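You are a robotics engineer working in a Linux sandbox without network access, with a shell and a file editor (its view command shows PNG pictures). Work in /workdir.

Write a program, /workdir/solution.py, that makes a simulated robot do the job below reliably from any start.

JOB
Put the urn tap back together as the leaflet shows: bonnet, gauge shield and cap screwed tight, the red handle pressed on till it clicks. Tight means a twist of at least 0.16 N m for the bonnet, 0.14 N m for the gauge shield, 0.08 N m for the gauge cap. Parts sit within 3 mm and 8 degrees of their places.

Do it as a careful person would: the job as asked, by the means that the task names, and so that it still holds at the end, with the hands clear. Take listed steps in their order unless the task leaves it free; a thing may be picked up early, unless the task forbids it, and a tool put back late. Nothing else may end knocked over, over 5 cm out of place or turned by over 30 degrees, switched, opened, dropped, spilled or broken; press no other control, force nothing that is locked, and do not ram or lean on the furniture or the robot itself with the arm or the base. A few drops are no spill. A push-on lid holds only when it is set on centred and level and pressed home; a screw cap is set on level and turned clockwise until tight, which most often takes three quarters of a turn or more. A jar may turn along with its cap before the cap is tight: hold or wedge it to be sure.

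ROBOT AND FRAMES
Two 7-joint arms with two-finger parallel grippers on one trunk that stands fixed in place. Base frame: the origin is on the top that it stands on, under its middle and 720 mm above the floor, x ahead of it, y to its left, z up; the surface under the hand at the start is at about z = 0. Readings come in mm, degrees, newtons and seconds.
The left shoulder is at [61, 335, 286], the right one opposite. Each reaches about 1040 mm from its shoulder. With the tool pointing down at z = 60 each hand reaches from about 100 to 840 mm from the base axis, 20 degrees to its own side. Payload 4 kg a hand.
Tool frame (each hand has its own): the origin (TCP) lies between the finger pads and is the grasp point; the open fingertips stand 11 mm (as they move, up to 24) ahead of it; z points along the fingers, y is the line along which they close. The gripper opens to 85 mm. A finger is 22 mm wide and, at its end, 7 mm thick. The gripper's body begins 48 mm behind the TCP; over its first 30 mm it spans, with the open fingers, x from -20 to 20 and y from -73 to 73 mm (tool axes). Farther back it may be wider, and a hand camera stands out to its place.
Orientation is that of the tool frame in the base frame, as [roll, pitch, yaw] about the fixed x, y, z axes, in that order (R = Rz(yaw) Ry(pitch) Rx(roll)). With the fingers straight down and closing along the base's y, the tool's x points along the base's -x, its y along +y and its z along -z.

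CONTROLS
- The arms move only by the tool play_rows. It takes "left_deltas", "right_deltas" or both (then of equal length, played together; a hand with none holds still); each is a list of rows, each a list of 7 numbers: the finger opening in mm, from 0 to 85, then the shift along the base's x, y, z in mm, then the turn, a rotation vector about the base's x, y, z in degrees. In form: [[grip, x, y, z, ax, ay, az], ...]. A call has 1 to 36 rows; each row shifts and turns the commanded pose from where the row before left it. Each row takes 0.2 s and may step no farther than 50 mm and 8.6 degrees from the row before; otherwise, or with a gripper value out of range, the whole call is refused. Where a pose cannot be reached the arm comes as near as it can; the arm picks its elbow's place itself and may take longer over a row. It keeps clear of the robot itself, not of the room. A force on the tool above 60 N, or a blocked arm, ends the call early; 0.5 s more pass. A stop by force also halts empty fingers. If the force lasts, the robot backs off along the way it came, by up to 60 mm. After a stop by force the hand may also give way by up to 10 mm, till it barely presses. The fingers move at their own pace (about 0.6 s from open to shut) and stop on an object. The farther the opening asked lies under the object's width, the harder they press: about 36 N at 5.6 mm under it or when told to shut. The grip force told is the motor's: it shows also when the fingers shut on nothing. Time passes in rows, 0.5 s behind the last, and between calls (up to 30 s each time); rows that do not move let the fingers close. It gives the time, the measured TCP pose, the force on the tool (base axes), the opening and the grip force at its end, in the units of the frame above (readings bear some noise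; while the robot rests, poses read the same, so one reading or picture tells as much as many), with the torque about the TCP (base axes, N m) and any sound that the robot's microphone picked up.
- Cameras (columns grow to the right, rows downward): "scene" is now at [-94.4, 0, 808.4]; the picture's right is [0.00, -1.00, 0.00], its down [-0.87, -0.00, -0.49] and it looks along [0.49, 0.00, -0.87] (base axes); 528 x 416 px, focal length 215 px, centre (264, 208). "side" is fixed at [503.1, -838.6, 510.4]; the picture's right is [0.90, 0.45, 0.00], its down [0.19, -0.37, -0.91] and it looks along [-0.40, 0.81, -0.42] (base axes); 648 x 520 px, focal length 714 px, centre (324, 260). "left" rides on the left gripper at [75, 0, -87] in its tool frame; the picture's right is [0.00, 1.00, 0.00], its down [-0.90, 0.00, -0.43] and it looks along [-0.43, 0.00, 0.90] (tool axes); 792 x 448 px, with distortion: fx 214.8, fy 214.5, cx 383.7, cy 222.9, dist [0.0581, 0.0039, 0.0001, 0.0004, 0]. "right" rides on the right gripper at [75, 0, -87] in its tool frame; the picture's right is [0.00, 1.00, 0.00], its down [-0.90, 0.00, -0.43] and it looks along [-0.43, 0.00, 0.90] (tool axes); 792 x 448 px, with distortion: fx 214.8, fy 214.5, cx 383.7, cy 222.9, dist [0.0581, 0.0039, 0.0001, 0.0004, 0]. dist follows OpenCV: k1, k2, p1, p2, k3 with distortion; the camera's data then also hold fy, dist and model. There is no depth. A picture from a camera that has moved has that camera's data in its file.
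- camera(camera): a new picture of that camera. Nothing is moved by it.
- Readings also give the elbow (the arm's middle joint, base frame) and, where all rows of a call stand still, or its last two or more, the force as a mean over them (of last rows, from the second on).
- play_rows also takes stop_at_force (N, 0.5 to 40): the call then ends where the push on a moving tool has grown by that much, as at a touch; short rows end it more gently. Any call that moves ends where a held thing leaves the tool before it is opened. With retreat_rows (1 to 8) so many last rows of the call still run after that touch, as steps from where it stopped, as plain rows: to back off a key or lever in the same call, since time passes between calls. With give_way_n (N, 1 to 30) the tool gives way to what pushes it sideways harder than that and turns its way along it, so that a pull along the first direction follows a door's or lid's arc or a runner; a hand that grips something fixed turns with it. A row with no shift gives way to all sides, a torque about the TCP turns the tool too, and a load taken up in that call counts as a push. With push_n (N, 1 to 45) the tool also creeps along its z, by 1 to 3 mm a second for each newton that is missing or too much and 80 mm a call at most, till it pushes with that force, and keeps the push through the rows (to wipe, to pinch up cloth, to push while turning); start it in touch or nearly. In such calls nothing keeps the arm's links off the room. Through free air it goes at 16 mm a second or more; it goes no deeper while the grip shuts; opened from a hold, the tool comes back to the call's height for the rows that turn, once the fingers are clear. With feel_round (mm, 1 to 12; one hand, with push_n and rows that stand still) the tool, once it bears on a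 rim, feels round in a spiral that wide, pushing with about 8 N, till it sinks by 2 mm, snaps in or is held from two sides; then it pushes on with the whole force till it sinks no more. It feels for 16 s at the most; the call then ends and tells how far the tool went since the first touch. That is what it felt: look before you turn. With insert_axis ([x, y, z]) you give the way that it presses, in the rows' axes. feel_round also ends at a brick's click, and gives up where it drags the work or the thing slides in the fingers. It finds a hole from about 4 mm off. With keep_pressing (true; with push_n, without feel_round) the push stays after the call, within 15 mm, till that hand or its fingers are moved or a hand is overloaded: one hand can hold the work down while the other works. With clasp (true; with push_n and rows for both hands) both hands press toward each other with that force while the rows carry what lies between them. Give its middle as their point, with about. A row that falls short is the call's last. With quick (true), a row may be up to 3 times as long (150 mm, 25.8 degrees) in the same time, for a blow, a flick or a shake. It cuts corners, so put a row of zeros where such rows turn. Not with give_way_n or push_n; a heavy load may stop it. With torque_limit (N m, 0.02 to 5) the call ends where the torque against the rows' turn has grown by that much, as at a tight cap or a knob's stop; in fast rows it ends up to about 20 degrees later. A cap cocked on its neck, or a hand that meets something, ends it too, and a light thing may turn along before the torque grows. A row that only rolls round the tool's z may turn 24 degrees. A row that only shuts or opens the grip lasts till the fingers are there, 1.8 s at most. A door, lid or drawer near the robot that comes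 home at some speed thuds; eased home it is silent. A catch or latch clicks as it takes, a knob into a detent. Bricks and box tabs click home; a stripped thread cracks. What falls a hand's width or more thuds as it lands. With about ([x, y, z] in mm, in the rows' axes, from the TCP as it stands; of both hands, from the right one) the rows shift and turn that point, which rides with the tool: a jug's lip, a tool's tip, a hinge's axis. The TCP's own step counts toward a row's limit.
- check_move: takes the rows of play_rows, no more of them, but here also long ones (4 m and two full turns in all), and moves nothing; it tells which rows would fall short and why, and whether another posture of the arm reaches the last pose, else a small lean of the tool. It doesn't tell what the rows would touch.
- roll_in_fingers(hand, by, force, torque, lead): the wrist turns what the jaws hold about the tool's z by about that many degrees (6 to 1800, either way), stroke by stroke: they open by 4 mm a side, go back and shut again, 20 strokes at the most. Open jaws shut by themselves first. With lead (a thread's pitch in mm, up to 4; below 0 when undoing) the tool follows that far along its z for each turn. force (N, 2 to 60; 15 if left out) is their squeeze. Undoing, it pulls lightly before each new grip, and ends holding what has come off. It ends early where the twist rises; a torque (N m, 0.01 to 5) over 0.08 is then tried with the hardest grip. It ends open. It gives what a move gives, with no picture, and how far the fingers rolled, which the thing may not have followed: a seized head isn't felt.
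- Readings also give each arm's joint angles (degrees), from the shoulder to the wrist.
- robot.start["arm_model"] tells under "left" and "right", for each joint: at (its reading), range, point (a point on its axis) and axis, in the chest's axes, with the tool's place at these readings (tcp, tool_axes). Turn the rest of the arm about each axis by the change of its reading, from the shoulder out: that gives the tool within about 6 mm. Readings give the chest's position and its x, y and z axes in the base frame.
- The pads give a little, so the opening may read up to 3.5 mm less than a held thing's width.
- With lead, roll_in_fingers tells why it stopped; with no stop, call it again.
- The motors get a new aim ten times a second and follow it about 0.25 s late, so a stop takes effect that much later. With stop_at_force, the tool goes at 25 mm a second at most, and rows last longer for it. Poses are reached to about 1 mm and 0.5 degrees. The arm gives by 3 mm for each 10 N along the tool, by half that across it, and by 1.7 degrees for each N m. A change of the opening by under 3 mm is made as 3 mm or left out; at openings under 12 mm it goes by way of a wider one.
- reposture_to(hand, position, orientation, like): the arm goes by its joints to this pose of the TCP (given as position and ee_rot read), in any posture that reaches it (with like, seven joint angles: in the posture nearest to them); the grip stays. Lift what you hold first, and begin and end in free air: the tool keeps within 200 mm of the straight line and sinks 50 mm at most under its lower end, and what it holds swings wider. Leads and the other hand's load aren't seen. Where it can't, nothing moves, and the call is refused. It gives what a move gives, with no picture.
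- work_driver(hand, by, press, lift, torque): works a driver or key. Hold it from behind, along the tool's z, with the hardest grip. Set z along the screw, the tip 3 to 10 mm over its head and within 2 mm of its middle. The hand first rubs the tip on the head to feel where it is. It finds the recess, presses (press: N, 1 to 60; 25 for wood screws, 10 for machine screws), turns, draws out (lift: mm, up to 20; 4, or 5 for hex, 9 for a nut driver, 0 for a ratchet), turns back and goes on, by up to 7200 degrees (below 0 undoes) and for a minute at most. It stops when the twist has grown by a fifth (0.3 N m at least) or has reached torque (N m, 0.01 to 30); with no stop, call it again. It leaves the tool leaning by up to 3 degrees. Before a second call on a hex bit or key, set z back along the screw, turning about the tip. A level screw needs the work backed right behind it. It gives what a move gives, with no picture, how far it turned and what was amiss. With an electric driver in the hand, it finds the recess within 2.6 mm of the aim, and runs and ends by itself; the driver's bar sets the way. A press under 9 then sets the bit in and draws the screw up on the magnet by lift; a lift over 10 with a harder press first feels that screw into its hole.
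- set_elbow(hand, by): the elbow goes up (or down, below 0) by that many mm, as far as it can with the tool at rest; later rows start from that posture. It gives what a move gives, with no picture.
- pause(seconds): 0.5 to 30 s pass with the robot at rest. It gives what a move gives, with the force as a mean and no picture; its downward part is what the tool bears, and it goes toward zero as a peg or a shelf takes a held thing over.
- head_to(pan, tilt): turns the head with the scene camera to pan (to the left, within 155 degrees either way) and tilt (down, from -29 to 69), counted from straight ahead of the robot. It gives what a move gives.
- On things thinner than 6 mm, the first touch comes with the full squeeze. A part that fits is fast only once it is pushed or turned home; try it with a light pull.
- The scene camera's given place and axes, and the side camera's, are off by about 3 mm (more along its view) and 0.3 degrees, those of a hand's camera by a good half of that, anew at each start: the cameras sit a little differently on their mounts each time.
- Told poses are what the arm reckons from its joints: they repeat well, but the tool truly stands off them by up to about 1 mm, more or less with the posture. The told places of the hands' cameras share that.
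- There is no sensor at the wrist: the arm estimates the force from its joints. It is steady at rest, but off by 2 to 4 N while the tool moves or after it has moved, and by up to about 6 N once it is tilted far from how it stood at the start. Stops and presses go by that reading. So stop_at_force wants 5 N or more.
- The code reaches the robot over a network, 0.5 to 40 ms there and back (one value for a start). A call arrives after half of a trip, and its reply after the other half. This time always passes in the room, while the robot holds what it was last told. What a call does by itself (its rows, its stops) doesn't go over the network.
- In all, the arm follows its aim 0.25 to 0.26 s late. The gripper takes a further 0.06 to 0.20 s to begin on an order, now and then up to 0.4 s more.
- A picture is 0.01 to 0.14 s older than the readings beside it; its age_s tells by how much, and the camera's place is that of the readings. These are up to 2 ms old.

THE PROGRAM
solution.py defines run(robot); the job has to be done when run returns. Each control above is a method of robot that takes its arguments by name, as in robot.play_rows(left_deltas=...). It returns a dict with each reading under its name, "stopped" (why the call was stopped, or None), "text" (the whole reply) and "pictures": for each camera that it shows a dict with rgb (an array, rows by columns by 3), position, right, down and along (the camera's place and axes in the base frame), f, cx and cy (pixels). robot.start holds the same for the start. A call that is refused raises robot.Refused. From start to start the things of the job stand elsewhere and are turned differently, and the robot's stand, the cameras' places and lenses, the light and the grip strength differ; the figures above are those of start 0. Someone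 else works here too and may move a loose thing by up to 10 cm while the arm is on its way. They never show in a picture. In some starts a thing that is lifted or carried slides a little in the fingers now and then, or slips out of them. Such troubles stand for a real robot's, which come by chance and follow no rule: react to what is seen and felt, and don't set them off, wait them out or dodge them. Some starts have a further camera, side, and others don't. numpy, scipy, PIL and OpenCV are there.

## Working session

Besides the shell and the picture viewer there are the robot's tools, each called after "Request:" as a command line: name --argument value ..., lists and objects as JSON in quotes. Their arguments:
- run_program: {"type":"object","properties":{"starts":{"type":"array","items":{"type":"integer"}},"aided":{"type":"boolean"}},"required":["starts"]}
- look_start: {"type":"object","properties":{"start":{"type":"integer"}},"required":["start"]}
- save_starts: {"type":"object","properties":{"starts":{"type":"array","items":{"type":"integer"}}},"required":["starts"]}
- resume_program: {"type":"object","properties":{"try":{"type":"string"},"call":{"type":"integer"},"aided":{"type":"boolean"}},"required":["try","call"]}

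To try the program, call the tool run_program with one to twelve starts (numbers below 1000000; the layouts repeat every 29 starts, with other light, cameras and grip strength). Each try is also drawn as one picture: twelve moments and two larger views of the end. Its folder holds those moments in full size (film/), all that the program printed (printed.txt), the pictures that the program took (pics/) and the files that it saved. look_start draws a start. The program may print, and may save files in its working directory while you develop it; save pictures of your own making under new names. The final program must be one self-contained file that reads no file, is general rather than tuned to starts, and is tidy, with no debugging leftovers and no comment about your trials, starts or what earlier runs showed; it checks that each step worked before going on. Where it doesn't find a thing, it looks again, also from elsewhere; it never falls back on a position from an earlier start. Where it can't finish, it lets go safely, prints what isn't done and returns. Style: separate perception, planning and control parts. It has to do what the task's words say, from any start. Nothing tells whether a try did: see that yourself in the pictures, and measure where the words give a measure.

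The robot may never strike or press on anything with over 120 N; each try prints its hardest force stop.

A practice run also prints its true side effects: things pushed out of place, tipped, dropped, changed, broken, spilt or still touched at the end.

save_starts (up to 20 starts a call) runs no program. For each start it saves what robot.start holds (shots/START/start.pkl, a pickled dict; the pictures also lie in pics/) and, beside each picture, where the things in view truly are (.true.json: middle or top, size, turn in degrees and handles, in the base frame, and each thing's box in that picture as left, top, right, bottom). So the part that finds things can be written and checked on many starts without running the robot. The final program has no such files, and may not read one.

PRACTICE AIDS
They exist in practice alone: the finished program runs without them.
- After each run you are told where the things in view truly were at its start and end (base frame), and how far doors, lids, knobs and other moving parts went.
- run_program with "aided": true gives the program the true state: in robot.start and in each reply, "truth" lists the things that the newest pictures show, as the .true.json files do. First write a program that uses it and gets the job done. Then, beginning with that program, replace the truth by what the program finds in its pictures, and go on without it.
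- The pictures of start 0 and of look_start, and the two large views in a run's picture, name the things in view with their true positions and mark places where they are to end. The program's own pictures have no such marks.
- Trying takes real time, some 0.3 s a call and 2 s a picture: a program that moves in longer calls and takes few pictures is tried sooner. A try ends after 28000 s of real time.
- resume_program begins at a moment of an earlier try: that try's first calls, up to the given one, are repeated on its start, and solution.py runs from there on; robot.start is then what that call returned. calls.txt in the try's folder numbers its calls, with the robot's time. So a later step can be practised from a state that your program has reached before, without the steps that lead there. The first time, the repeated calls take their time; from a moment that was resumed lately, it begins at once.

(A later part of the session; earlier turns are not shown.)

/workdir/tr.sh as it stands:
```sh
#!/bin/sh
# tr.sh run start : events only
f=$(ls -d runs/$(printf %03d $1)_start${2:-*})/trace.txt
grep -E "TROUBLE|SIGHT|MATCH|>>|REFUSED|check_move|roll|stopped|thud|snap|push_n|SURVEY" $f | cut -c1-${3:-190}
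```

```bash
cd /workdir && sh tr.sh 39 13 210 | sed -n '/=== handle/,/=== seal/p'; echo; sed -n '/=== handle/,/does not click/p' runs/039_start13/trace.txt | tail -32 | cut -c1-170
```

```text
227  416.5 >> assemble =================== handle
236  445.4 >> take left cost 11.0 lean 20
237  445.4 E33 SIGHT 0.1s handle [100.5 -84.5   8.6] tilt 99 yaw 177 TRUE [100.0, -85.0, 9.0] tilt 99 (n237)
242  452.4 >> take left cost 8.6 lean 42
243  452.4 E34 SIGHT 0.1s handle [101.4 -84.5   8.4] tilt 99 yaw -3 TRUE [100.0, -85.0, 9.0] tilt 99 (n243)
248  459.6 >> take left cost 10.8 lean 20
249  459.6 E35 SIGHT 0.1s handle [100.6 -84.4   8.6] tilt 99 yaw 177 TRUE [100.0, -85.0, 9.0] tilt 99 (n249)
254  466.4 >> take left cost 8.7 lean 42
255  466.4 E36 SIGHT 0.1s handle [101.4 -84.3   8.5] tilt 99 yaw -2 TRUE [100.0, -85.0, 9.0] tilt 99 (n255)
260  473.5 >> take left cost 10.9 lean 20
261  473.5 E37 SIGHT 0.1s handle [100.6 -84.3   8.5] tilt 99 yaw 177 TRUE [100.0, -85.0, 9.0] tilt 99 (n261)
266  480.1 >> take left cost 8.6 lean 42
267  480.1 E38 SIGHT 0.1s handle [101.  -84.5   8.5] tilt 99 yaw -3 TRUE [100.0, -85.0, 9.0] tilt 99 (n267)
272  487.1 >> take left cost 10.9 lean 20
273  487.1 E39 SIGHT 0.1s handle [100.3 -84.7   8.5] tilt 99 yaw 177 TRUE [100.0, -85.0, 9.0] tilt 99 (n273)
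273  487.1 !! TROUBLE in assemble it could not be got into a good grip
273  487.1 >> recover 
274  487.9 >> inspect 
282  502.4 MATCH score 0.31 col 0.00 off [ 0.3 -5.3 13.7] | [231.  -17.  144.2] tilt 1 yaw -88 TRUE [100.0, -85.0, 9.0] tilt 99 (n282)
282  502.4 E40 SIGHT_FITTED 0.2s handle False | none
293  526.3 MATCH score 0.32 col 0.00 off [ 3.9 -4.2 16.7] | [234.1 -15.6 147.2] tilt 1 yaw -91 TRUE [100.0, -85.0, 9.0] tilt 99 (n293)
293  526.3 E41 SIGHT_FITTED 0.2s handle False | none
293  526.3 >> assemble =================== handle
293  526.3 >> survey 
329  572.7 E42 SURVEY 8.0s tap (array([230.1, -11.8,  -0.2]), np.float64(-90.7)) block [281.8 159.6   0. ]
333  594.1 >> take left cost 10.9 lean 20
334  594.1 E43 SIGHT 0.1s handle [100.7 -84.6   8.6] tilt 99 yaw 177 TRUE [100.0, -85.0, 9.0] tilt 99 (n334)
339  601.2 >> take left cost 8.6 lean 42
340  601.2 E44 SIGHT 0.1s handle [101.5 -84.4   8.4] tilt 99 yaw -3 TRUE [100.0, -85.0, 9.0] tilt 99 (n340)
345  608.2 >> take left cost 10.8 lean 20
346  608.2 E45 SIGHT 0.1s handle [100.5 -84.3   8.5] tilt 99 yaw 177 TRUE [100.0, -85.0, 9.0] tilt 99 (n346)
351  614.9 >> take left cost 8.7 lean 42
352  614.9 E46 SIGHT 0.1s handle [101.5 -84.5   8.5] tilt 99 yaw -3 TRUE [100.0, -85.0, 9.0] tilt 99 (n352)
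357  621.9 >> take left cost 10.8 lean 20
358  621.9 E47 SIGHT 0.1s handle [101.1 -84.6   8.6] tilt 99 yaw -3 TRUE [100.0, -85.0, 9.0] tilt 99 (n358)
360  623.8 E48 SIGHT 0.2s handle [101.1 -85.    8.8] tilt 99 yaw -3 TRUE [100.0, -85.0, 9.0] tilt 99 (n360)
365  631.3 >> set_down 
366  631.3 E49 SIGHT_LOAD 1.2s handle slid False 0.56 0.64 held [ 4.2 -0.  18.3] ax [-56.1  -0.  -11.4] | [116.1 -85.7  55. ] tilt 99 yaw -4 TRUE [115.0, -86.0, 55.0] tilt 99 (n366)
371  637.0 E50 SIGHT_LOAD 1.2s handle slid False 0.65 0.77 held [ 4.2 -0.  18.3] ax [-56.1  -0.  -11.4] | [  -9.9 -169.2   42.6] tilt 99 yaw 26 TRUE [-11.0, -169.0, 43.0] tilt 99 (n371)
378  647.2 >> take left cost 4.5 lean 50
379  647.2 E51 SIGHT 0.1s handle [ -10.9 -169.9    8.4] tilt 99 yaw 26 TRUE [-11.0, -170.0, 9.0] tilt 99 (n379)
381  649.0 E52 SIGHT 0.2s handle [ -10.8 -170.1    8.1] tilt 99 yaw 27 TRUE [-11.0, -170.0, 9.0] tilt 99 (n381)
386  656.4 >> set_down 
387  656.4 E53 SIGHT_LOAD 1.2s handle slid False 0.67 0.67 held [ 8.4 -0.  29.8] ax [-42.8   0.  -38.1] | [  20.2 -154.1   41.6] tilt 99 yaw 26 TRUE [20.0, -154.0, 42.0] tilt 99 (n387)
391  663.9 E54 SIGHT_LOAD 1.2s handle slid False 0.52 0.66 held [ 8.4 -0.  29.8] ax [-42.8   0.  -38.1] | [ -10.2 -170.2   58.9] tilt 1 yaw -94 TRUE [-10.0, -170.0, 59.0] tilt 1 (n391)
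400  676.9 >> take left cost 1.0 lean 0
401  676.9 E55 SIGHT 0.2s handle [  -8.8 -169.9   24.8] tilt 0 yaw -95 TRUE [-9.0, -170.0, 25.0] tilt 0 (n401)
403  679.0 E56 SIGHT 0.2s handle [  -8.8 -169.9   24.8] tilt 0 yaw -94 TRUE [-9.0, -170.0, 25.0] tilt 0 (n403)
412  693.0 >> lower 
413  693.0 E57 SIGHT_LOAD 1.2s handle slid False 0.71 0.64 held [-0.1  0.  43.8] ax [  0.4   0.  -57.3] | [230.6  63.9 169.8] tilt 0 yaw -91 TRUE [230.0, 63.0, 170.0] tilt 0 (n413)
415  696.1 E58 SIGHT_LOAD 1.2s handle slid False 0.61 0.58 held [-0.1  0.  43.8] ax [  0.4   0.  -57.3] | [230.4 -11.7 170. ] tilt 0 yaw -91 TRUE [230.0, -12.0, 170.0] tilt 0 (n415)
415  696.1 E59 SIGHT_TARGET 0.2s meets [229.8 -11.3 117.3] rests [229.8 -11.3 108.3] tap [230.5 -10.8  -0.7]
433  711.6 E60 SIGHT_LOAD 1.2s handle slid False 0.77 0.70 held [-0.1  0.  43.8] ax [  0.4   0.  -57.3] | [229.9 -11.4 133. ] tilt 0 yaw -91 TRUE [230.0, -12.0, 133.0] tilt 0 (n433)
452  738.4 !! TROUBLE in assemble it does not click
452  738.4 >> recover 
453  739.7 >> set_down 
454  739.7 E61 SIGHT_LOAD 1.2s handle slid False 0.67 0.64 held [-0.1  0.  43.8] ax [  0.4   0.  -57.3] | [229.5 -11.5 156.7] tilt 0 yaw -91 TRUE [229.0, -12.0, 159.0] tilt 1 (n454)
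459  748.6 E62 SIGHT_LOAD 1.2s handle slid False 0.87 0.49 held [-0.1  0.  43.8] ax [  0.4   0.  -57.3] | [170.2 100.4  58.3] tilt 0 yaw 59 TRUE [170.0, 101.0, 60.0] tilt 1 (n459)
463  755.4 >> assemble =================== handle
472  781.4 >> take right cost 0.4 lean 0
473  781.4 E63 SIGHT 0.2s handle [170.9 100.4  24.7] tilt 0 yaw 60 TRUE [170.0, 100.0, 25.0] tilt 0 (n473)
475  783.7 E64 SIGHT 0.2s handle [170.5 100.   24.8] tilt 0 yaw 59 TRUE [170.0, 100.0, 25.0] tilt 0 (n475)
484  796.3 >> lower 
485  796.3 E65 SIGHT_LOAD 1.2s handle slid False 0.60 0.64 held [ 0.5 -0.  44.7] ax [ -0.1   0.  -57.3] | [229.4 -85.8 170.3] tilt 0 yaw 89 TRUE [229.0, -86.0, 170.0] tilt 0 (n485)
487  799.5 E66 SIGHT_LOAD 1.2s handle slid False 0.76 0.66 held [ 0.5 -0.  44.7] ax [ -0.1   0.  -57.3] | [230.8 -11.6 170.4] tilt 0 yaw 89 TRUE [231.0, -11.0, 170.0] tilt 0 (n487)
487  799.5 E67 SIGHT_TARGET 0.2s meets [230.8 -12.  117.9] rests [230.8 -12.  108.9] tap [230.6 -12.   -0.1]
498  809.8 E68 SIGHT_LOAD 1.2s handle slid False 0.86 0.75 held [ 0.5 -0.  44.7] ax [ -0.1   0.  -57.3] | [230.7 -12.  133.7] tilt 0 yaw 89 TRUE [231.0, -12.0, 134.0] tilt 0 (n498)
507  822.7 r play (4, array([ 0. ,  0. , -1.5]))  -> [230.8 -11.  150. ] F [-2.3 -3.9 22. ] w 9.9 29.9 q [22, 31, -57, 114, 33, 52, -6]  snap 
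510  826.6 >> inspect 
515  829.6 MATCH score 0.73 col 0.98 off [ 0.3  0.  -0.3] | [230.8 -11.9 130.3] tilt 0 yaw -92 TRUE [230.0, -11.0, 132.0] tilt 0 (n515)
515  829.6 E69 SIGHT_FITTED 0.2s handle True | [230.5 -12.1 130.6] tilt 0 yaw -91 TRUE [230.0, -11.0, 132.0] tilt 0 (n515)
515  829.6 >> assemble =================== seal

735 1219.4 PIC 113 left
735 1219.4 E98 SIGHT_LOAD 0.1s cap slid False 0.98 0.98 held [ 0.1 -0.  26.8] ax [ -0.2  -0.  -57.3] | [229.2 -80.3 212.9] tilt 0 yaw 14 TRUE [229.0, -80.0, 213.0] tilt 0
735 1219.4 E99 SIGHT_TARGET 0.4s meets [229.1 -78.7 177. ] rests [229.1 -78.7 176. ] tap [229.5 -10.5  -1. ]
736 1220.7 l play (1, array([-0.1,  1.5,  0. ]))  -> [229.  -78.1 232.5] F [1.3 1.  0.2] w 31.6 29.3 q [38, 29, -44, 92, 21, 68, -26]   
737 1221.8 l play (3, array([  0.3,  -0.7, -17.2]))  -> [229.4 -79.1 215.2] F [-1.1  0.5 -0.2] w 31.6 29.6 q [39, 30, -43, 93, 22, 66, -27]   
738 1222.5 l play (1, array([ 0. ,  0. , -1.4])) {'stop_at_force': 6.0} -> [229.2 -78.9 214. ] F [-0.9  0.9  0.2] w 31.6 30.2 q [39, 30, -43, 93, 22, 66, -27]   
739 1223.2 l play (1, array([ 0. ,  0. , -1.7])) {'stop_at_force': 6.0} -> [229.4 -79.1 212.5] F [-1.4  1.4  1.4] w 31.6 29.6 q [39, 30, -43, 94, 22, 66, -27]   
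740 1223.9 l play (1, array([ 0. ,  0. , -1.7])) {'stop_at_force': 6.0} -> [229.4 -79.3 210.5] F [-0.7  1.   0.5] w 31.6 29.4 q [39, 30, -43, 94, 22, 65, -27]   
741 1224.6 l play (1, array([-0.1,  0.3, -1.2])) {'stop_at_force': 6.0} -> [229.4 -79.2 209. ] F [-1.2  0.2  1.7] w 31.6 29.6 q [39, 30, -43, 94, 22, 65, -27]   
742 1225.3 l play (1, array([-0.1,  0.2, -1.2])) {'stop_at_force': 6.0} -> [229.2 -78.6 208.1] F [-0.8  0.8  1.8] w 31.6 30.0 q [39, 30, -43, 94, 22, 65, -27]   
743 1226.0 l play (1, array([ 0. ,  0. , -1.8])) {'stop_at_force': 6.0} -> [229.1 -78.9 205.8] F [-0.5  0.6 -0.5] w 31.6 29.4 q [39, 30, -43, 94, 22, 64, -27]   
744 1227.5 l play (5, array([ 0.,  0., -5.])) {'stop_at_force': 6.0} -> [229.6 -79.1 202.8] F [-0.1  0.   1.4] w 31.6 29.6 q [39, 31, -42, 94, 22, 64, -27] stopped in row
745 1227.5 PIC 114 left
745 1227.5 E100 SIGHT_LOAD 0.2s cap slid False 0.97 0.98 held [ 0.1 -0.  26.8] ax [ -0.2  -0.  -57.3] | [229.5 -79.  183.5] tilt 0 yaw 14 TRUE [229.0, -79.0, 184.0] tilt 
746 1251.8 l roll  {'by': 400, 'force': 30, 'torque': 0.2, 'lead': 2} -> [229.7 -79.5 201.4] F [-0.2 -0.6  0. ] w 47.2 0.1 q [25, 50, -80, 94, 50, 80, 168]   400.0
747 1295.7 l roll  {'by': 400, 'force': 30, 'torque': 0.2, 'lead': 2} -> [229.6 -79.6 199.8] F [-0.5  0.8  1.4] w 47.2 0.0 q [41, 31, -41, 94, 22, 64, 53]   400.0
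748 1325.3 l roll  {'by': 400, 'force': 30, 'torque': 0.2, 'lead': 2} -> [229.5 -79.8 198.8] F [0.2 2.  1.3] w 47.6 0.2 q [35, 35, -51, 94, 29, 67, 93] the twist at the w
749 1337.2 l roll  {'by': 400, 'force': 30, 'torque': 0.2, 'lead': 2} -> [229.5 -79.8 198.5] F [ 0.4  0.2 -0.5] w 47.6 0.1 q [35, 35, -52, 94, 29, 67, 94] the twist at th
750 1338.3 l play (3, array([ 0. ,  0. , 24.8]))  -> [229.4 -79.2 223.5] F [-0.1  1.8  0.3] w 47.6 0.1 q [34, 33, -53, 92, 27, 70, 95]   
750 1338.3 >> inspect 
751 1339.9 l play (1, array([0., 0., 0.]))  -> [229.3 -79.2 223.1] F [-0.1  1.7  0.3] w 43.5 0.1 q [34, 33, -53, 92, 27, 70, 95]   
753 1340.6 l play (1, array([-0.4,  1.5,  0. ]))  -> [229.3 -78.1 223.1] F [-0.7 -1.8 -0.8] w 43.5 0.1 q [34, 32, -51, 93, 26, 68, 89]   
754 1341.5 l play (2, array([0. , 0. , 8.4]))  -> [229.4 -78.2 231.9] F [ 0.1  0.3 -0.1] w 43.5 0.1 q [34, 31, -52, 92, 25, 69, 90]   
755 1341.5 PIC 115 left
756 1343.4 l play (7, array([75. , -0.5,  0. ]))  -> [304.2 -78.5 231.6] F [-0.7  0.6  1.8] w 43.5 0.0 q [29, 35, -50, 85, 27, 72, 98]   
757 1343.4 PIC 116 left
757 1343.4 MATCH score 0.92 col 0.55 off [ 0.4 -1.1  1. ] | [229.6 -79.4 179.5] tilt 1 yaw -90 TRUE [229.0, -79.0, 180.0] tilt 0 (n757)
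757 1343.4 E101 SIGHT_FITTED 0.2s cap True | [229.1 -78.4 178.5] tilt 0 yaw -90 TRUE [229.0, -79.0, 180.0] tilt 0 (n757)
758 1344.4 l play (1, array([0., 0., 0.]))  -> [303.9 -78.5 231.8] F [-0.7  0.7  1.8] w 43.5 0.1 q [29, 35, -50, 86, 27, 72, 98]   
760 1346.0 l play (5, array([ 0.,  0., 75.]))  -> [303.3 -78.5 307. ] F [-0.2  0.9 -0.4] w 43.5 0.0 q [29, 32, -52, 76, 24, 84, 101]   
761 1353.7 l play (32, array([ -3.4, 752.9,   0. ]))  -> [301.4 673.5 306.6] F [0.  1.7 0.4] w 43.5 0.1 q [-44, 16, 15, 89, -4, 76, 4]   
762 1355.5 l play (3, array([ 0. ,  0. , 23.3]))  -> [301.  674.1 330.3] F [ 0.4  1.7 -0.6] w 43.5 0.0 q [-44, 15, 15, 85, -4, 80, 4]   
```

```bash
cd /workdir && awk '$1>=428 && $1<=453' runs/039_start13/trace.txt | cut -c1-170; echo; awk '$1>=498 && $1<=509' runs/039_start13/trace.txt | cut -c1-170
```

```text
428  707.3 l play (1, array([ 0. ,  0. , -2.3])) {'stop_at_force': 6.0} -> [230.  -10.6 166.2] F [0.6 0.1 0.7] w 9.9 30.1 q [46, 22, -23, 111, 10, 49, 17]   
429  708.0 l play (1, array([ 0. ,  0. , -1.1])) {'stop_at_force': 6.0} -> [229.7 -10.6 164.7] F [0.4 0.1 0.3] w 9.9 29.6 q [46, 22, -23, 111, 10, 49, 17]   
430  708.8 l play (1, array([ 0. ,  0. , -1.1])) {'stop_at_force': 6.0} -> [229.8 -10.5 163.8] F [-0.3  0.   0.5] w 9.9 29.8 q [46, 22, -23, 111, 10, 49, 17]   
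431  710.6 l play (7, array([ 0. ,  0. , -6.5])) {'stop_at_force': 6.0} -> [229.8 -10.7 157.6] F [ 1.   2.2 -0.1] w 9.9 30.3 q [46, 22, -22, 112, 11, 48, 17]   
432  711.6 l play (2, array([ 0. ,  0. , -5.5])) {'stop_at_force': 6.0} -> [229.9 -11.1 152.1] F [2.2 0.4 0.1] w 9.9 30.0 q [46, 23, -22, 112, 11, 47, 16]   
433  711.6 PIC 75 left
433  711.6 E60 SIGHT_LOAD 1.2s handle slid False 0.77 0.70 held [-0.1  0.  43.8] ax [  0.4   0.  -57.3] | [229.9 -11.4 133. ] tilt 0 yaw -91 TRUE [230.0, -12.0, 133.0] ti
434  714.0 l play (4, array([ 0. ,  0. , -1.5]))  -> [230.2 -11.2 151.2] F [-0.7  0.8  2.7] w 9.9 30.0 q [46, 23, -22, 112, 11, 46, 16]   
435  715.4 l play (4, array([ 0. ,  0. , -1.5]))  -> [230.2 -11.5 150.6] F [-0.6  0.5  4.6] w 9.9 29.7 q [46, 23, -22, 112, 11, 46, 16]   
436  716.7 l play (4, array([ 0. ,  0. , -1.5]))  -> [230.2 -10.8 150. ] F [-0.5 -0.7  6.5] w 9.9 30.0 q [46, 23, -22, 112, 11, 46, 16]   
437  718.0 l play (4, array([ 0. ,  0. , -1.5]))  -> [229.9 -11.6 149.7] F [-0.3  1.6  9.5] w 9.9 29.8 q [46, 23, -22, 112, 12, 46, 16]   
438  719.3 l play (4, array([ 0. ,  0. , -1.5]))  -> [230.2 -11.5 149.5] F [-0.6  1.3 11.1] w 9.9 29.7 q [46, 23, -22, 112, 12, 46, 16]   
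439  720.6 l play (4, array([ 0. ,  0. , -1.5]))  -> [230.  -11.5 149.3] F [ 0.8  1.7 13.6] w 9.9 29.6 q [46, 23, -22, 112, 12, 46, 16]   
440  721.9 l play (4, array([ 0. ,  0. , -1.5]))  -> [230.4 -11.7 149.1] F [ 0.9  1.8 16.4] w 9.9 29.2 q [46, 23, -22, 112, 12, 46, 16]   
441  723.2 l play (4, array([ 0. ,  0. , -1.5]))  -> [230.5 -11.9 148.9] F [ 1.1  2.7 20.3] w 9.9 29.7 q [46, 23, -22, 112, 12, 46, 16]   
442  724.5 l play (4, array([ 0. ,  0. , -1.5]))  -> [230.6 -12.  148.9] F [ 0.9  3.4 22.8] w 9.9 29.8 q [46, 23, -22, 112, 12, 46, 16]   
443  725.8 l play (4, array([ 0. ,  0. , -1.5]))  -> [230.6 -12.1 148.9] F [ 0.6  4.5 27.4] w 9.9 29.4 q [46, 23, -22, 112, 12, 46, 16]   
444  727.1 l play (4, array([ 0. ,  0. , -1.5]))  -> [230.6 -12.2 148.8] F [ 0.4  5.1 29.7] w 9.9 29.6 q [46, 23, -22, 112, 12, 46, 16]   
445  728.4 l play (4, array([ 0. ,  0. , -1.5]))  -> [230.3 -12.3 148.5] F [ 0.1  6.  34. ] w 9.9 29.7 q [46, 23, -22, 112, 12, 46, 16]   
446  729.7 l play (4, array([ 0. ,  0. , -1.5]))  -> [230.3 -12.3 148.4] F [ 0.7  5.8 35.6] w 9.9 29.7 q [46, 23, -22, 112, 12, 46, 16]   
447  731.0 l play (4, array([ 0. ,  0. , -1.5]))  -> [230.3 -12.3 148.2] F [ 0.6  6.8 38.4] w 9.9 30.0 q [46, 23, -22, 112, 12, 45, 16]   
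448  732.3 l play (4, array([ 0. ,  0. , -1.5]))  -> [230.5 -12.5 147.2] F [-0.4  7.8 40.2] w 9.9 29.8 q [46, 23, -22, 113, 12, 45, 16]   
449  733.6 l play (4, array([ 0. ,  0. , -1.5]))  -> [230.5 -12.5 147.2] F [-0.6  8.7 43.5] w 9.9 29.7 q [46, 23, -22, 113, 12, 45, 16]   
450  735.0 l play (4, array([ 0. ,  0. , -1.5]))  -> [230.5 -12.4 147.1] F [-1.  10.  48.1] w 9.9 29.6 q [46, 23, -22, 113, 12, 45, 16]   
451  736.3 l play (4, array([ 0. ,  0. , -1.5]))  -> [230.5 -12.4 147.1] F [-1.1 10.4 50.2] w 9.9 30.0 q [46, 23, -22, 113, 12, 45, 16]   
452  738.4 l play (8, array([ 0. ,  0. , 21.4]))  -> [230.3 -11.6 148.4] F [0.7 0.5 6.7] w 9.9 30.0 q [46, 23, -22, 112, 12, 46, 16]   
452  738.4 !! TROUBLE in assemble it does not click
452  738.4 >> recover 
453  739.7 l play (4, array([ 0.,  0., 29.]))  -> [229.5 -11.2 175.8] F [0.7 0.5 0.1] w 9.9 29.9 q [45, 21, -23, 110, 10, 51, 18]   
453  739.7 >> set_down 

498  809.8 PIC 82 right
498  809.8 E68 SIGHT_LOAD 1.2s handle slid False 0.86 0.75 held [ 0.5 -0.  44.7] ax [ -0.1   0.  -57.3] | [230.7 -12.  133.7] tilt 0 yaw 89 TRUE [231.0, -12.0, 134.0] til
499  812.3 r play (4, array([ 0. ,  0. , -1.5]))  -> [230.7 -12.3 152.7] F [-1.2 -0.2  1.2] w 9.9 29.6 q [22, 30, -56, 114, 32, 52, -5]   
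500  813.6 r play (4, array([ 0. ,  0. , -1.5]))  -> [231.  -12.2 151.4] F [-0.4  0.2  4.2] w 9.9 29.6 q [22, 30, -56, 114, 32, 52, -6]   
501  814.9 r play (4, array([ 0. ,  0. , -1.5]))  -> [230.9 -11.9 151.1] F [-0.8  0.2  5.3] w 9.9 30.3 q [22, 30, -56, 114, 32, 52, -6]   
502  816.2 r play (4, array([ 0. ,  0. , -1.5]))  -> [230.7 -12.  150.8] F [-0.6 -2.1  8.2] w 9.9 30.0 q [22, 30, -56, 114, 32, 52, -6]   
503  817.5 r play (4, array([ 0. ,  0. , -1.5]))  -> [230.8 -12.1 150.6] F [-0.7 -1.9 10.1] w 9.9 29.5 q [22, 30, -56, 114, 32, 52, -6]   
504  818.8 r play (4, array([ 0. ,  0. , -1.5]))  -> [230.8 -11.8 150.3] F [-0.6 -2.2 15.5] w 9.9 30.0 q [22, 30, -56, 114, 32, 52, -6]   
505  820.1 r play (4, array([ 0. ,  0. , -1.5]))  -> [231.1 -11.5 150.1] F [-0.9 -1.7 16.8] w 9.9 29.9 q [22, 31, -57, 114, 33, 52, -6]   
506  821.4 r play (4, array([ 0. ,  0. , -1.5]))  -> [230.7 -11.  150.1] F [-1.4 -2.4 19.3] w 9.9 29.8 q [22, 31, -57, 114, 33, 52, -7]   
507  822.7 r play (4, array([ 0. ,  0. , -1.5]))  -> [230.8 -11.  150. ] F [-2.3 -3.9 22. ] w 9.9 29.9 q [22, 31, -57, 114, 33, 52, -6]  snap 
508  824.0 r play (4, array([ 0. ,  0. , 10.1]))  -> [231.  -11.9 151.5] F [-0.9 -0.4  3.6] w 9.9 29.7 q [21, 31, -57, 114, 33, 52, -6]   
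509  825.1 r play (1, array([0., 0., 0.]))  -> [230.7 -12.  150.2] F [-1.1 -1.5 -0.6] w 19.6 0.1 q [21, 31, -57, 114, 33, 52, -6]   
```

```bash
cd /workdir && sh tr.sh 39 24 200 | sed -n '/=== handle/,$p' | grep -v "SIGHT_LOAD.*slid False" | head -75
```

```text
358  568.4 >> assemble =================== handle
363  577.8 >> take right cost 8.1 lean 42
364  577.8 E50 SIGHT 0.1s handle [306.7 489.4   8.4] tilt 99 yaw -75 TRUE [306.0, 489.0, 9.0] tilt 99 (n364)
366  579.7 E51 SIGHT 0.2s handle [306.7 489.8   8.5] tilt 99 yaw -76 TRUE [306.0, 489.0, 9.0] tilt 99 (n366)
371  587.6 >> set_down 
373  587.6 check_move NO right hand would fall short: row 2, 3, 4, 5, 6, 7, 8, 9 (row 2: the arm would meet the other arm; short by 70.0 mm and 13.0 degrees; another posture of the arm 
374  587.6 check_move NO right hand would fall short: row 2, 3, 4, 5, 6, 7, 8 (row 2: the arm would meet the other arm; short by 58.0 mm and 12.0 degrees; another posture of the arm rea
375  587.6 check_move NO right hand would fall short: row 4, 5, 6, 7, 8, 9, 10 (row 4: the arm would meet the other arm; short by 75.0 mm and 26.0 degrees; another posture of the arm re
376  587.6 check_move NO right hand would fall short: row 4, 5, 6, 7, 8, 9 (row 4: the arm would meet the other arm; short by 63.0 mm and 22.0 degrees; another posture of the arm reache
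377  587.6 check_move NO right hand would fall short: row 2, 3, 4, 5, 6, 7, 8, 9 (row 2: the arm would meet the other arm; short by 75.0 mm and 13.0 degrees; another posture of the arm 
378  587.6 check_move NO right hand would fall short: row 2, 3, 4, 5, 6, 7, 8 (row 2: the arm would meet the other arm; short by 66.0 mm and 13.0 degrees; another posture of the arm rea
379  587.6 check_move NO right hand would fall short: row 2, 3, 4, 5, 6, 7, 8, 9 (row 2: the arm would meet the other arm; short by 49.0 mm and 9.0 degrees; another posture of the arm r
380  587.6 check_move NO right hand would fall short: row 2, 3, 4, 5, 6, 7, 8, 9 (row 2: the arm would meet the other arm; short by 45.0 mm and 8.0 degrees; another posture of the arm r
381  587.6 check_move NO right hand would fall short: row 3, 4, 5, 6, 7, 8, 9, 10, 11 (row 3: the arm would meet the other arm; short by 18.0 mm and 6.0 degrees; another posture of the 
382  587.6 check_move NO right hand would fall short: row 3, 4, 5, 6, 7, 8, 9 (row 3: the arm would meet the other arm; short by 36.0 mm and 12.0 degrees; another posture of the arm rea
383  587.6 check_move NO right hand would fall short: row 3, 4, 5, 6, 7, 8, 9, 10, 11 (row 3: the arm would meet the other arm; short by 30.0 mm and 10.0 degrees; another posture of the
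384  587.6 check_move NO right hand would fall short: row 3, 4, 5, 6, 7, 8, 9 (row 3: the arm would meet the other arm; short by 39.0 mm and 14.0 degrees; another posture of the arm rea
385  587.6 check_move NO right hand would fall short: row 2, 3, 4, 5, 6, 7, 8, 9 (row 2: the arm would meet the other arm; short by 17.0 mm and 3.0 degrees; another posture of the arm r
386  587.6 check_move NO right hand would fall short: row 2, 3, 4, 5, 6, 7, 8, 9 (row 2: the arm would meet the other arm; short by 17.0 mm and 3.0 degrees; another posture of the arm r
386  587.6 !! TROUBLE in set_down there is no place to put it down
386  587.6 !! TROUBLE in assemble there is no place to put it down
386  587.6 >> recover 
387  594.7 >> set_down 
389  594.7 check_move NO right hand would fall short: row 2, 3, 4, 5, 6, 7, 8, 9 (row 2: the arm would meet the other arm; short by 57.0 mm and 11.0 degrees; another posture of the arm 
390  594.7 check_move NO right hand would fall short: row 2, 3, 4, 5, 6, 7, 8 (row 2: the arm would meet the other arm; short by 47.0 mm and 10.0 degrees; another posture of the arm rea
391  594.7 check_move NO right hand would fall short: row 4, 5, 6, 7, 8, 9, 10 (row 4: the arm would meet the other arm; short by 73.0 mm and 26.0 degrees; another posture of the arm re
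392  594.7 check_move NO right hand would fall short: row 4, 5, 6, 7, 8, 9 (row 4: the arm would meet the other arm; short by 61.0 mm and 24.0 degrees; another posture of the arm reache
393  594.7 check_move NO right hand would fall short: row 2, 3, 4, 5, 6, 7, 8, 9 (row 2: the arm would meet the other arm; short by 64.0 mm and 12.0 degrees; another posture of the arm 
394  594.7 check_move NO right hand would fall short: row 2, 3, 4, 5, 6, 7, 8 (row 2: the arm would meet the other arm; short by 56.0 mm and 11.0 degrees; another posture of the arm rea
395  594.7 check_move NO right hand would fall short: row 2, 3, 4, 5, 6, 7, 8, 9 (row 2: the arm would meet the other arm; short by 42.0 mm and 8.0 degrees; another posture of the arm r
396  594.7 check_move NO right hand would fall short: row 2, 3, 4, 5, 6, 7, 8, 9 (row 2: the arm would meet the other arm; short by 43.0 mm and 8.0 degrees; another posture of the arm r
397  594.7 check_move NO right hand would fall short: row 3, 4, 5, 6, 7, 8, 9, 10, 11 (row 3: the arm would meet the other arm; short by 14.0 mm and 5.0 degrees; another posture of the 
398  594.7 check_move NO right hand would fall short: row 3, 4, 5, 6, 7, 8, 9 (row 3: the arm would meet the other arm; short by 30.0 mm and 11.0 degrees; another posture of the arm rea
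399  594.7 check_move NO right hand would fall short: row 2, 3, 4, 5, 6, 7, 8, 9 (row 2: the arm would meet the other arm; short by 55.0 mm and 11.0 degrees; another posture of the arm 
400  594.7 check_move NO right hand would fall short: row 2, 3, 4, 5, 6, 7, 8 (row 2: the arm would meet the other arm; short by 52.0 mm and 10.0 degrees; another posture of the arm rea
401  594.7 check_move NO right hand would fall short: row 3, 4, 5, 6, 7, 8, 9, 10, 11 (row 3: the arm would meet the other arm; short by 29.0 mm and 10.0 degrees; another posture of the
402  594.7 check_move NO right hand would fall short: row 3, 4, 5, 6, 7, 8, 9, 10 (row 3: the arm would meet the other arm; short by 7.0 mm and 3.0 degrees; another posture of the arm r
403  594.7 check_move NO right hand would fall short: row 3, 4, 5, 6, 7, 8, 9, 10 (row 3: the arm would meet the other arm; short by 98.0 mm and 21.0 degrees; no clear posture reaches t
404  594.7 check_move NO right hand would fall short: row 3, 4, 5, 6, 7, 8, 9 (row 3: the arm would meet the other arm; short by 92.0 mm and 21.0 degrees; no clear posture reaches the l
405  594.7 check_move NO right hand would fall short: row 3, 4, 5, 6, 7, 8, 9 (row 3: the arm would meet the other arm; short by 101.0 mm and 22.0 degrees; another posture of the arm re
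406  594.7 check_move NO right hand would fall short: row 2, 3, 4, 5, 6, 7, 8, 9 (row 2: the arm would meet the other arm; short by 10.0 mm and 2.0 degrees; another posture of the arm r
415  615.4 >> assemble =================== handle
420  624.7 >> take right cost 1.5 lean 0
421  624.7 E55 SIGHT 1.6s handle [170.2 -45.2   8.4] tilt 99 yaw 56 TRUE [168.0, -44.0, 10.0] tilt 89 (n421)
429  650.0 >> take left cost 10.2 lean 10
430  650.0 E56 SIGHT 0.1s handle [170.  -45.7   8.5] tilt 99 yaw 57 TRUE [168.0, -44.0, 10.0] tilt 89 (n430)
432  651.9 E57 SIGHT 0.2s handle [170.  -45.8   8.5] tilt 99 yaw 57 TRUE [168.0, -44.0, 10.0] tilt 89 (n432)
437  659.6 >> set_down 
438  659.6 E58 SIGHT_LOAD 1.2s handle slid True 0.23 0.51 held [ 4.3 -0.1 11.9] ax [-56.1  -0.1 -11.9] | [174.1 -39.2  66.6] tilt 88 yaw 57 TRUE [176.0, -37.0, 59.0] tilt 89 (n438)
444  669.1 l play (7, array([  0. ,   0. , -20.3])) {'stop_at_force': 6.0} -> [ 130.9 -124.7   32.1] F [ 1.4  1.3 -2.3] w 20.0 38.1 q [50, 44, -29, 118, 18, 11, 36] stopped in row 7 (left hand): the f
454  696.9 >> take right cost 4.4 lean 40
455  696.9 E60 SIGHT 0.1s handle [ 138.3 -108.2    8.3] tilt 99 yaw 65 TRUE [142.0, -108.0, 10.0] tilt 89 (n455)
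457  699.1 >> take right cost 4.4 lean 40
458  699.1 E61 SIGHT 0.1s handle [ 140.3 -108.4    8.3] tilt 99 yaw 60 TRUE [142.0, -108.0, 10.0] tilt 89 (n458)
461  702.4 >> take right cost 4.3 lean 50
462  702.4 E62 SIGHT 0.1s handle [ 139.2 -111.2    8.5] tilt 99 yaw -124 TRUE [142.0, -108.0, 10.0] tilt 89 (n462)
469  728.0 >> take left cost 8.6 lean 0
470  728.0 E63 SIGHT 0.1s handle [ 143.  -109.5    8.5] tilt 99 yaw 51 TRUE [142.0, -108.0, 10.0] tilt 89 (n470)
477  751.6 >> take right cost 4.3 lean 40
478  751.6 E64 SIGHT 0.1s handle [ 142.9 -108.1    8.4] tilt 99 yaw -131 TRUE [142.0, -108.0, 10.0] tilt 89 (n478)
478  751.6 !! TROUBLE in assemble it could not be got into a good grip
478  751.6 >> recover 
479  752.5 >> inspect 
487  762.2 MATCH score 0.26 col 0.00 off [ 1.6 -5.4 12.5] | [160.8 194.3 143.4] tilt 2 yaw -92 TRUE [142.0, -108.0, 10.0] tilt 89 (n487)
487  762.2 E65 SIGHT_FITTED 0.2s handle False | none
487  762.2 >> assemble =================== handle
487  762.2 >> survey 
523  811.4 E66 SURVEY 8.3s tap (array([159.7, 200.3,   0.2]), np.float64(-90.7)) block [184.9 369.6  -0.3]
527  832.4 >> take right cost 4.4 lean 40
528  832.4 E67 SIGHT 0.1s handle [ 142.4 -109.6    8.4] tilt 99 yaw 49 TRUE [142.0, -108.0, 10.0] tilt 89 (n528)
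530  834.3 E68 SIGHT 0.2s handle [ 143.2 -109.2    7.7] tilt 99 yaw 48 TRUE [142.0, -108.0, 10.0] tilt 89 (n530)
535  841.8 >> set_down 
537  841.8 check_move NO right hand would fall short: row 5, 8 (row 5: the arm would meet the robot's body; short by 18.0 mm and 5.0 degrees; another posture of the arm reaches the last
538  841.8 check_move NO right hand would fall short: row 5, 8 (row 5: the arm would meet the robot's body; short by 19.0 mm and 6.0 degrees; another posture of the arm reaches the last
553  870.7 >> take right cost 3.8 lean 1
```

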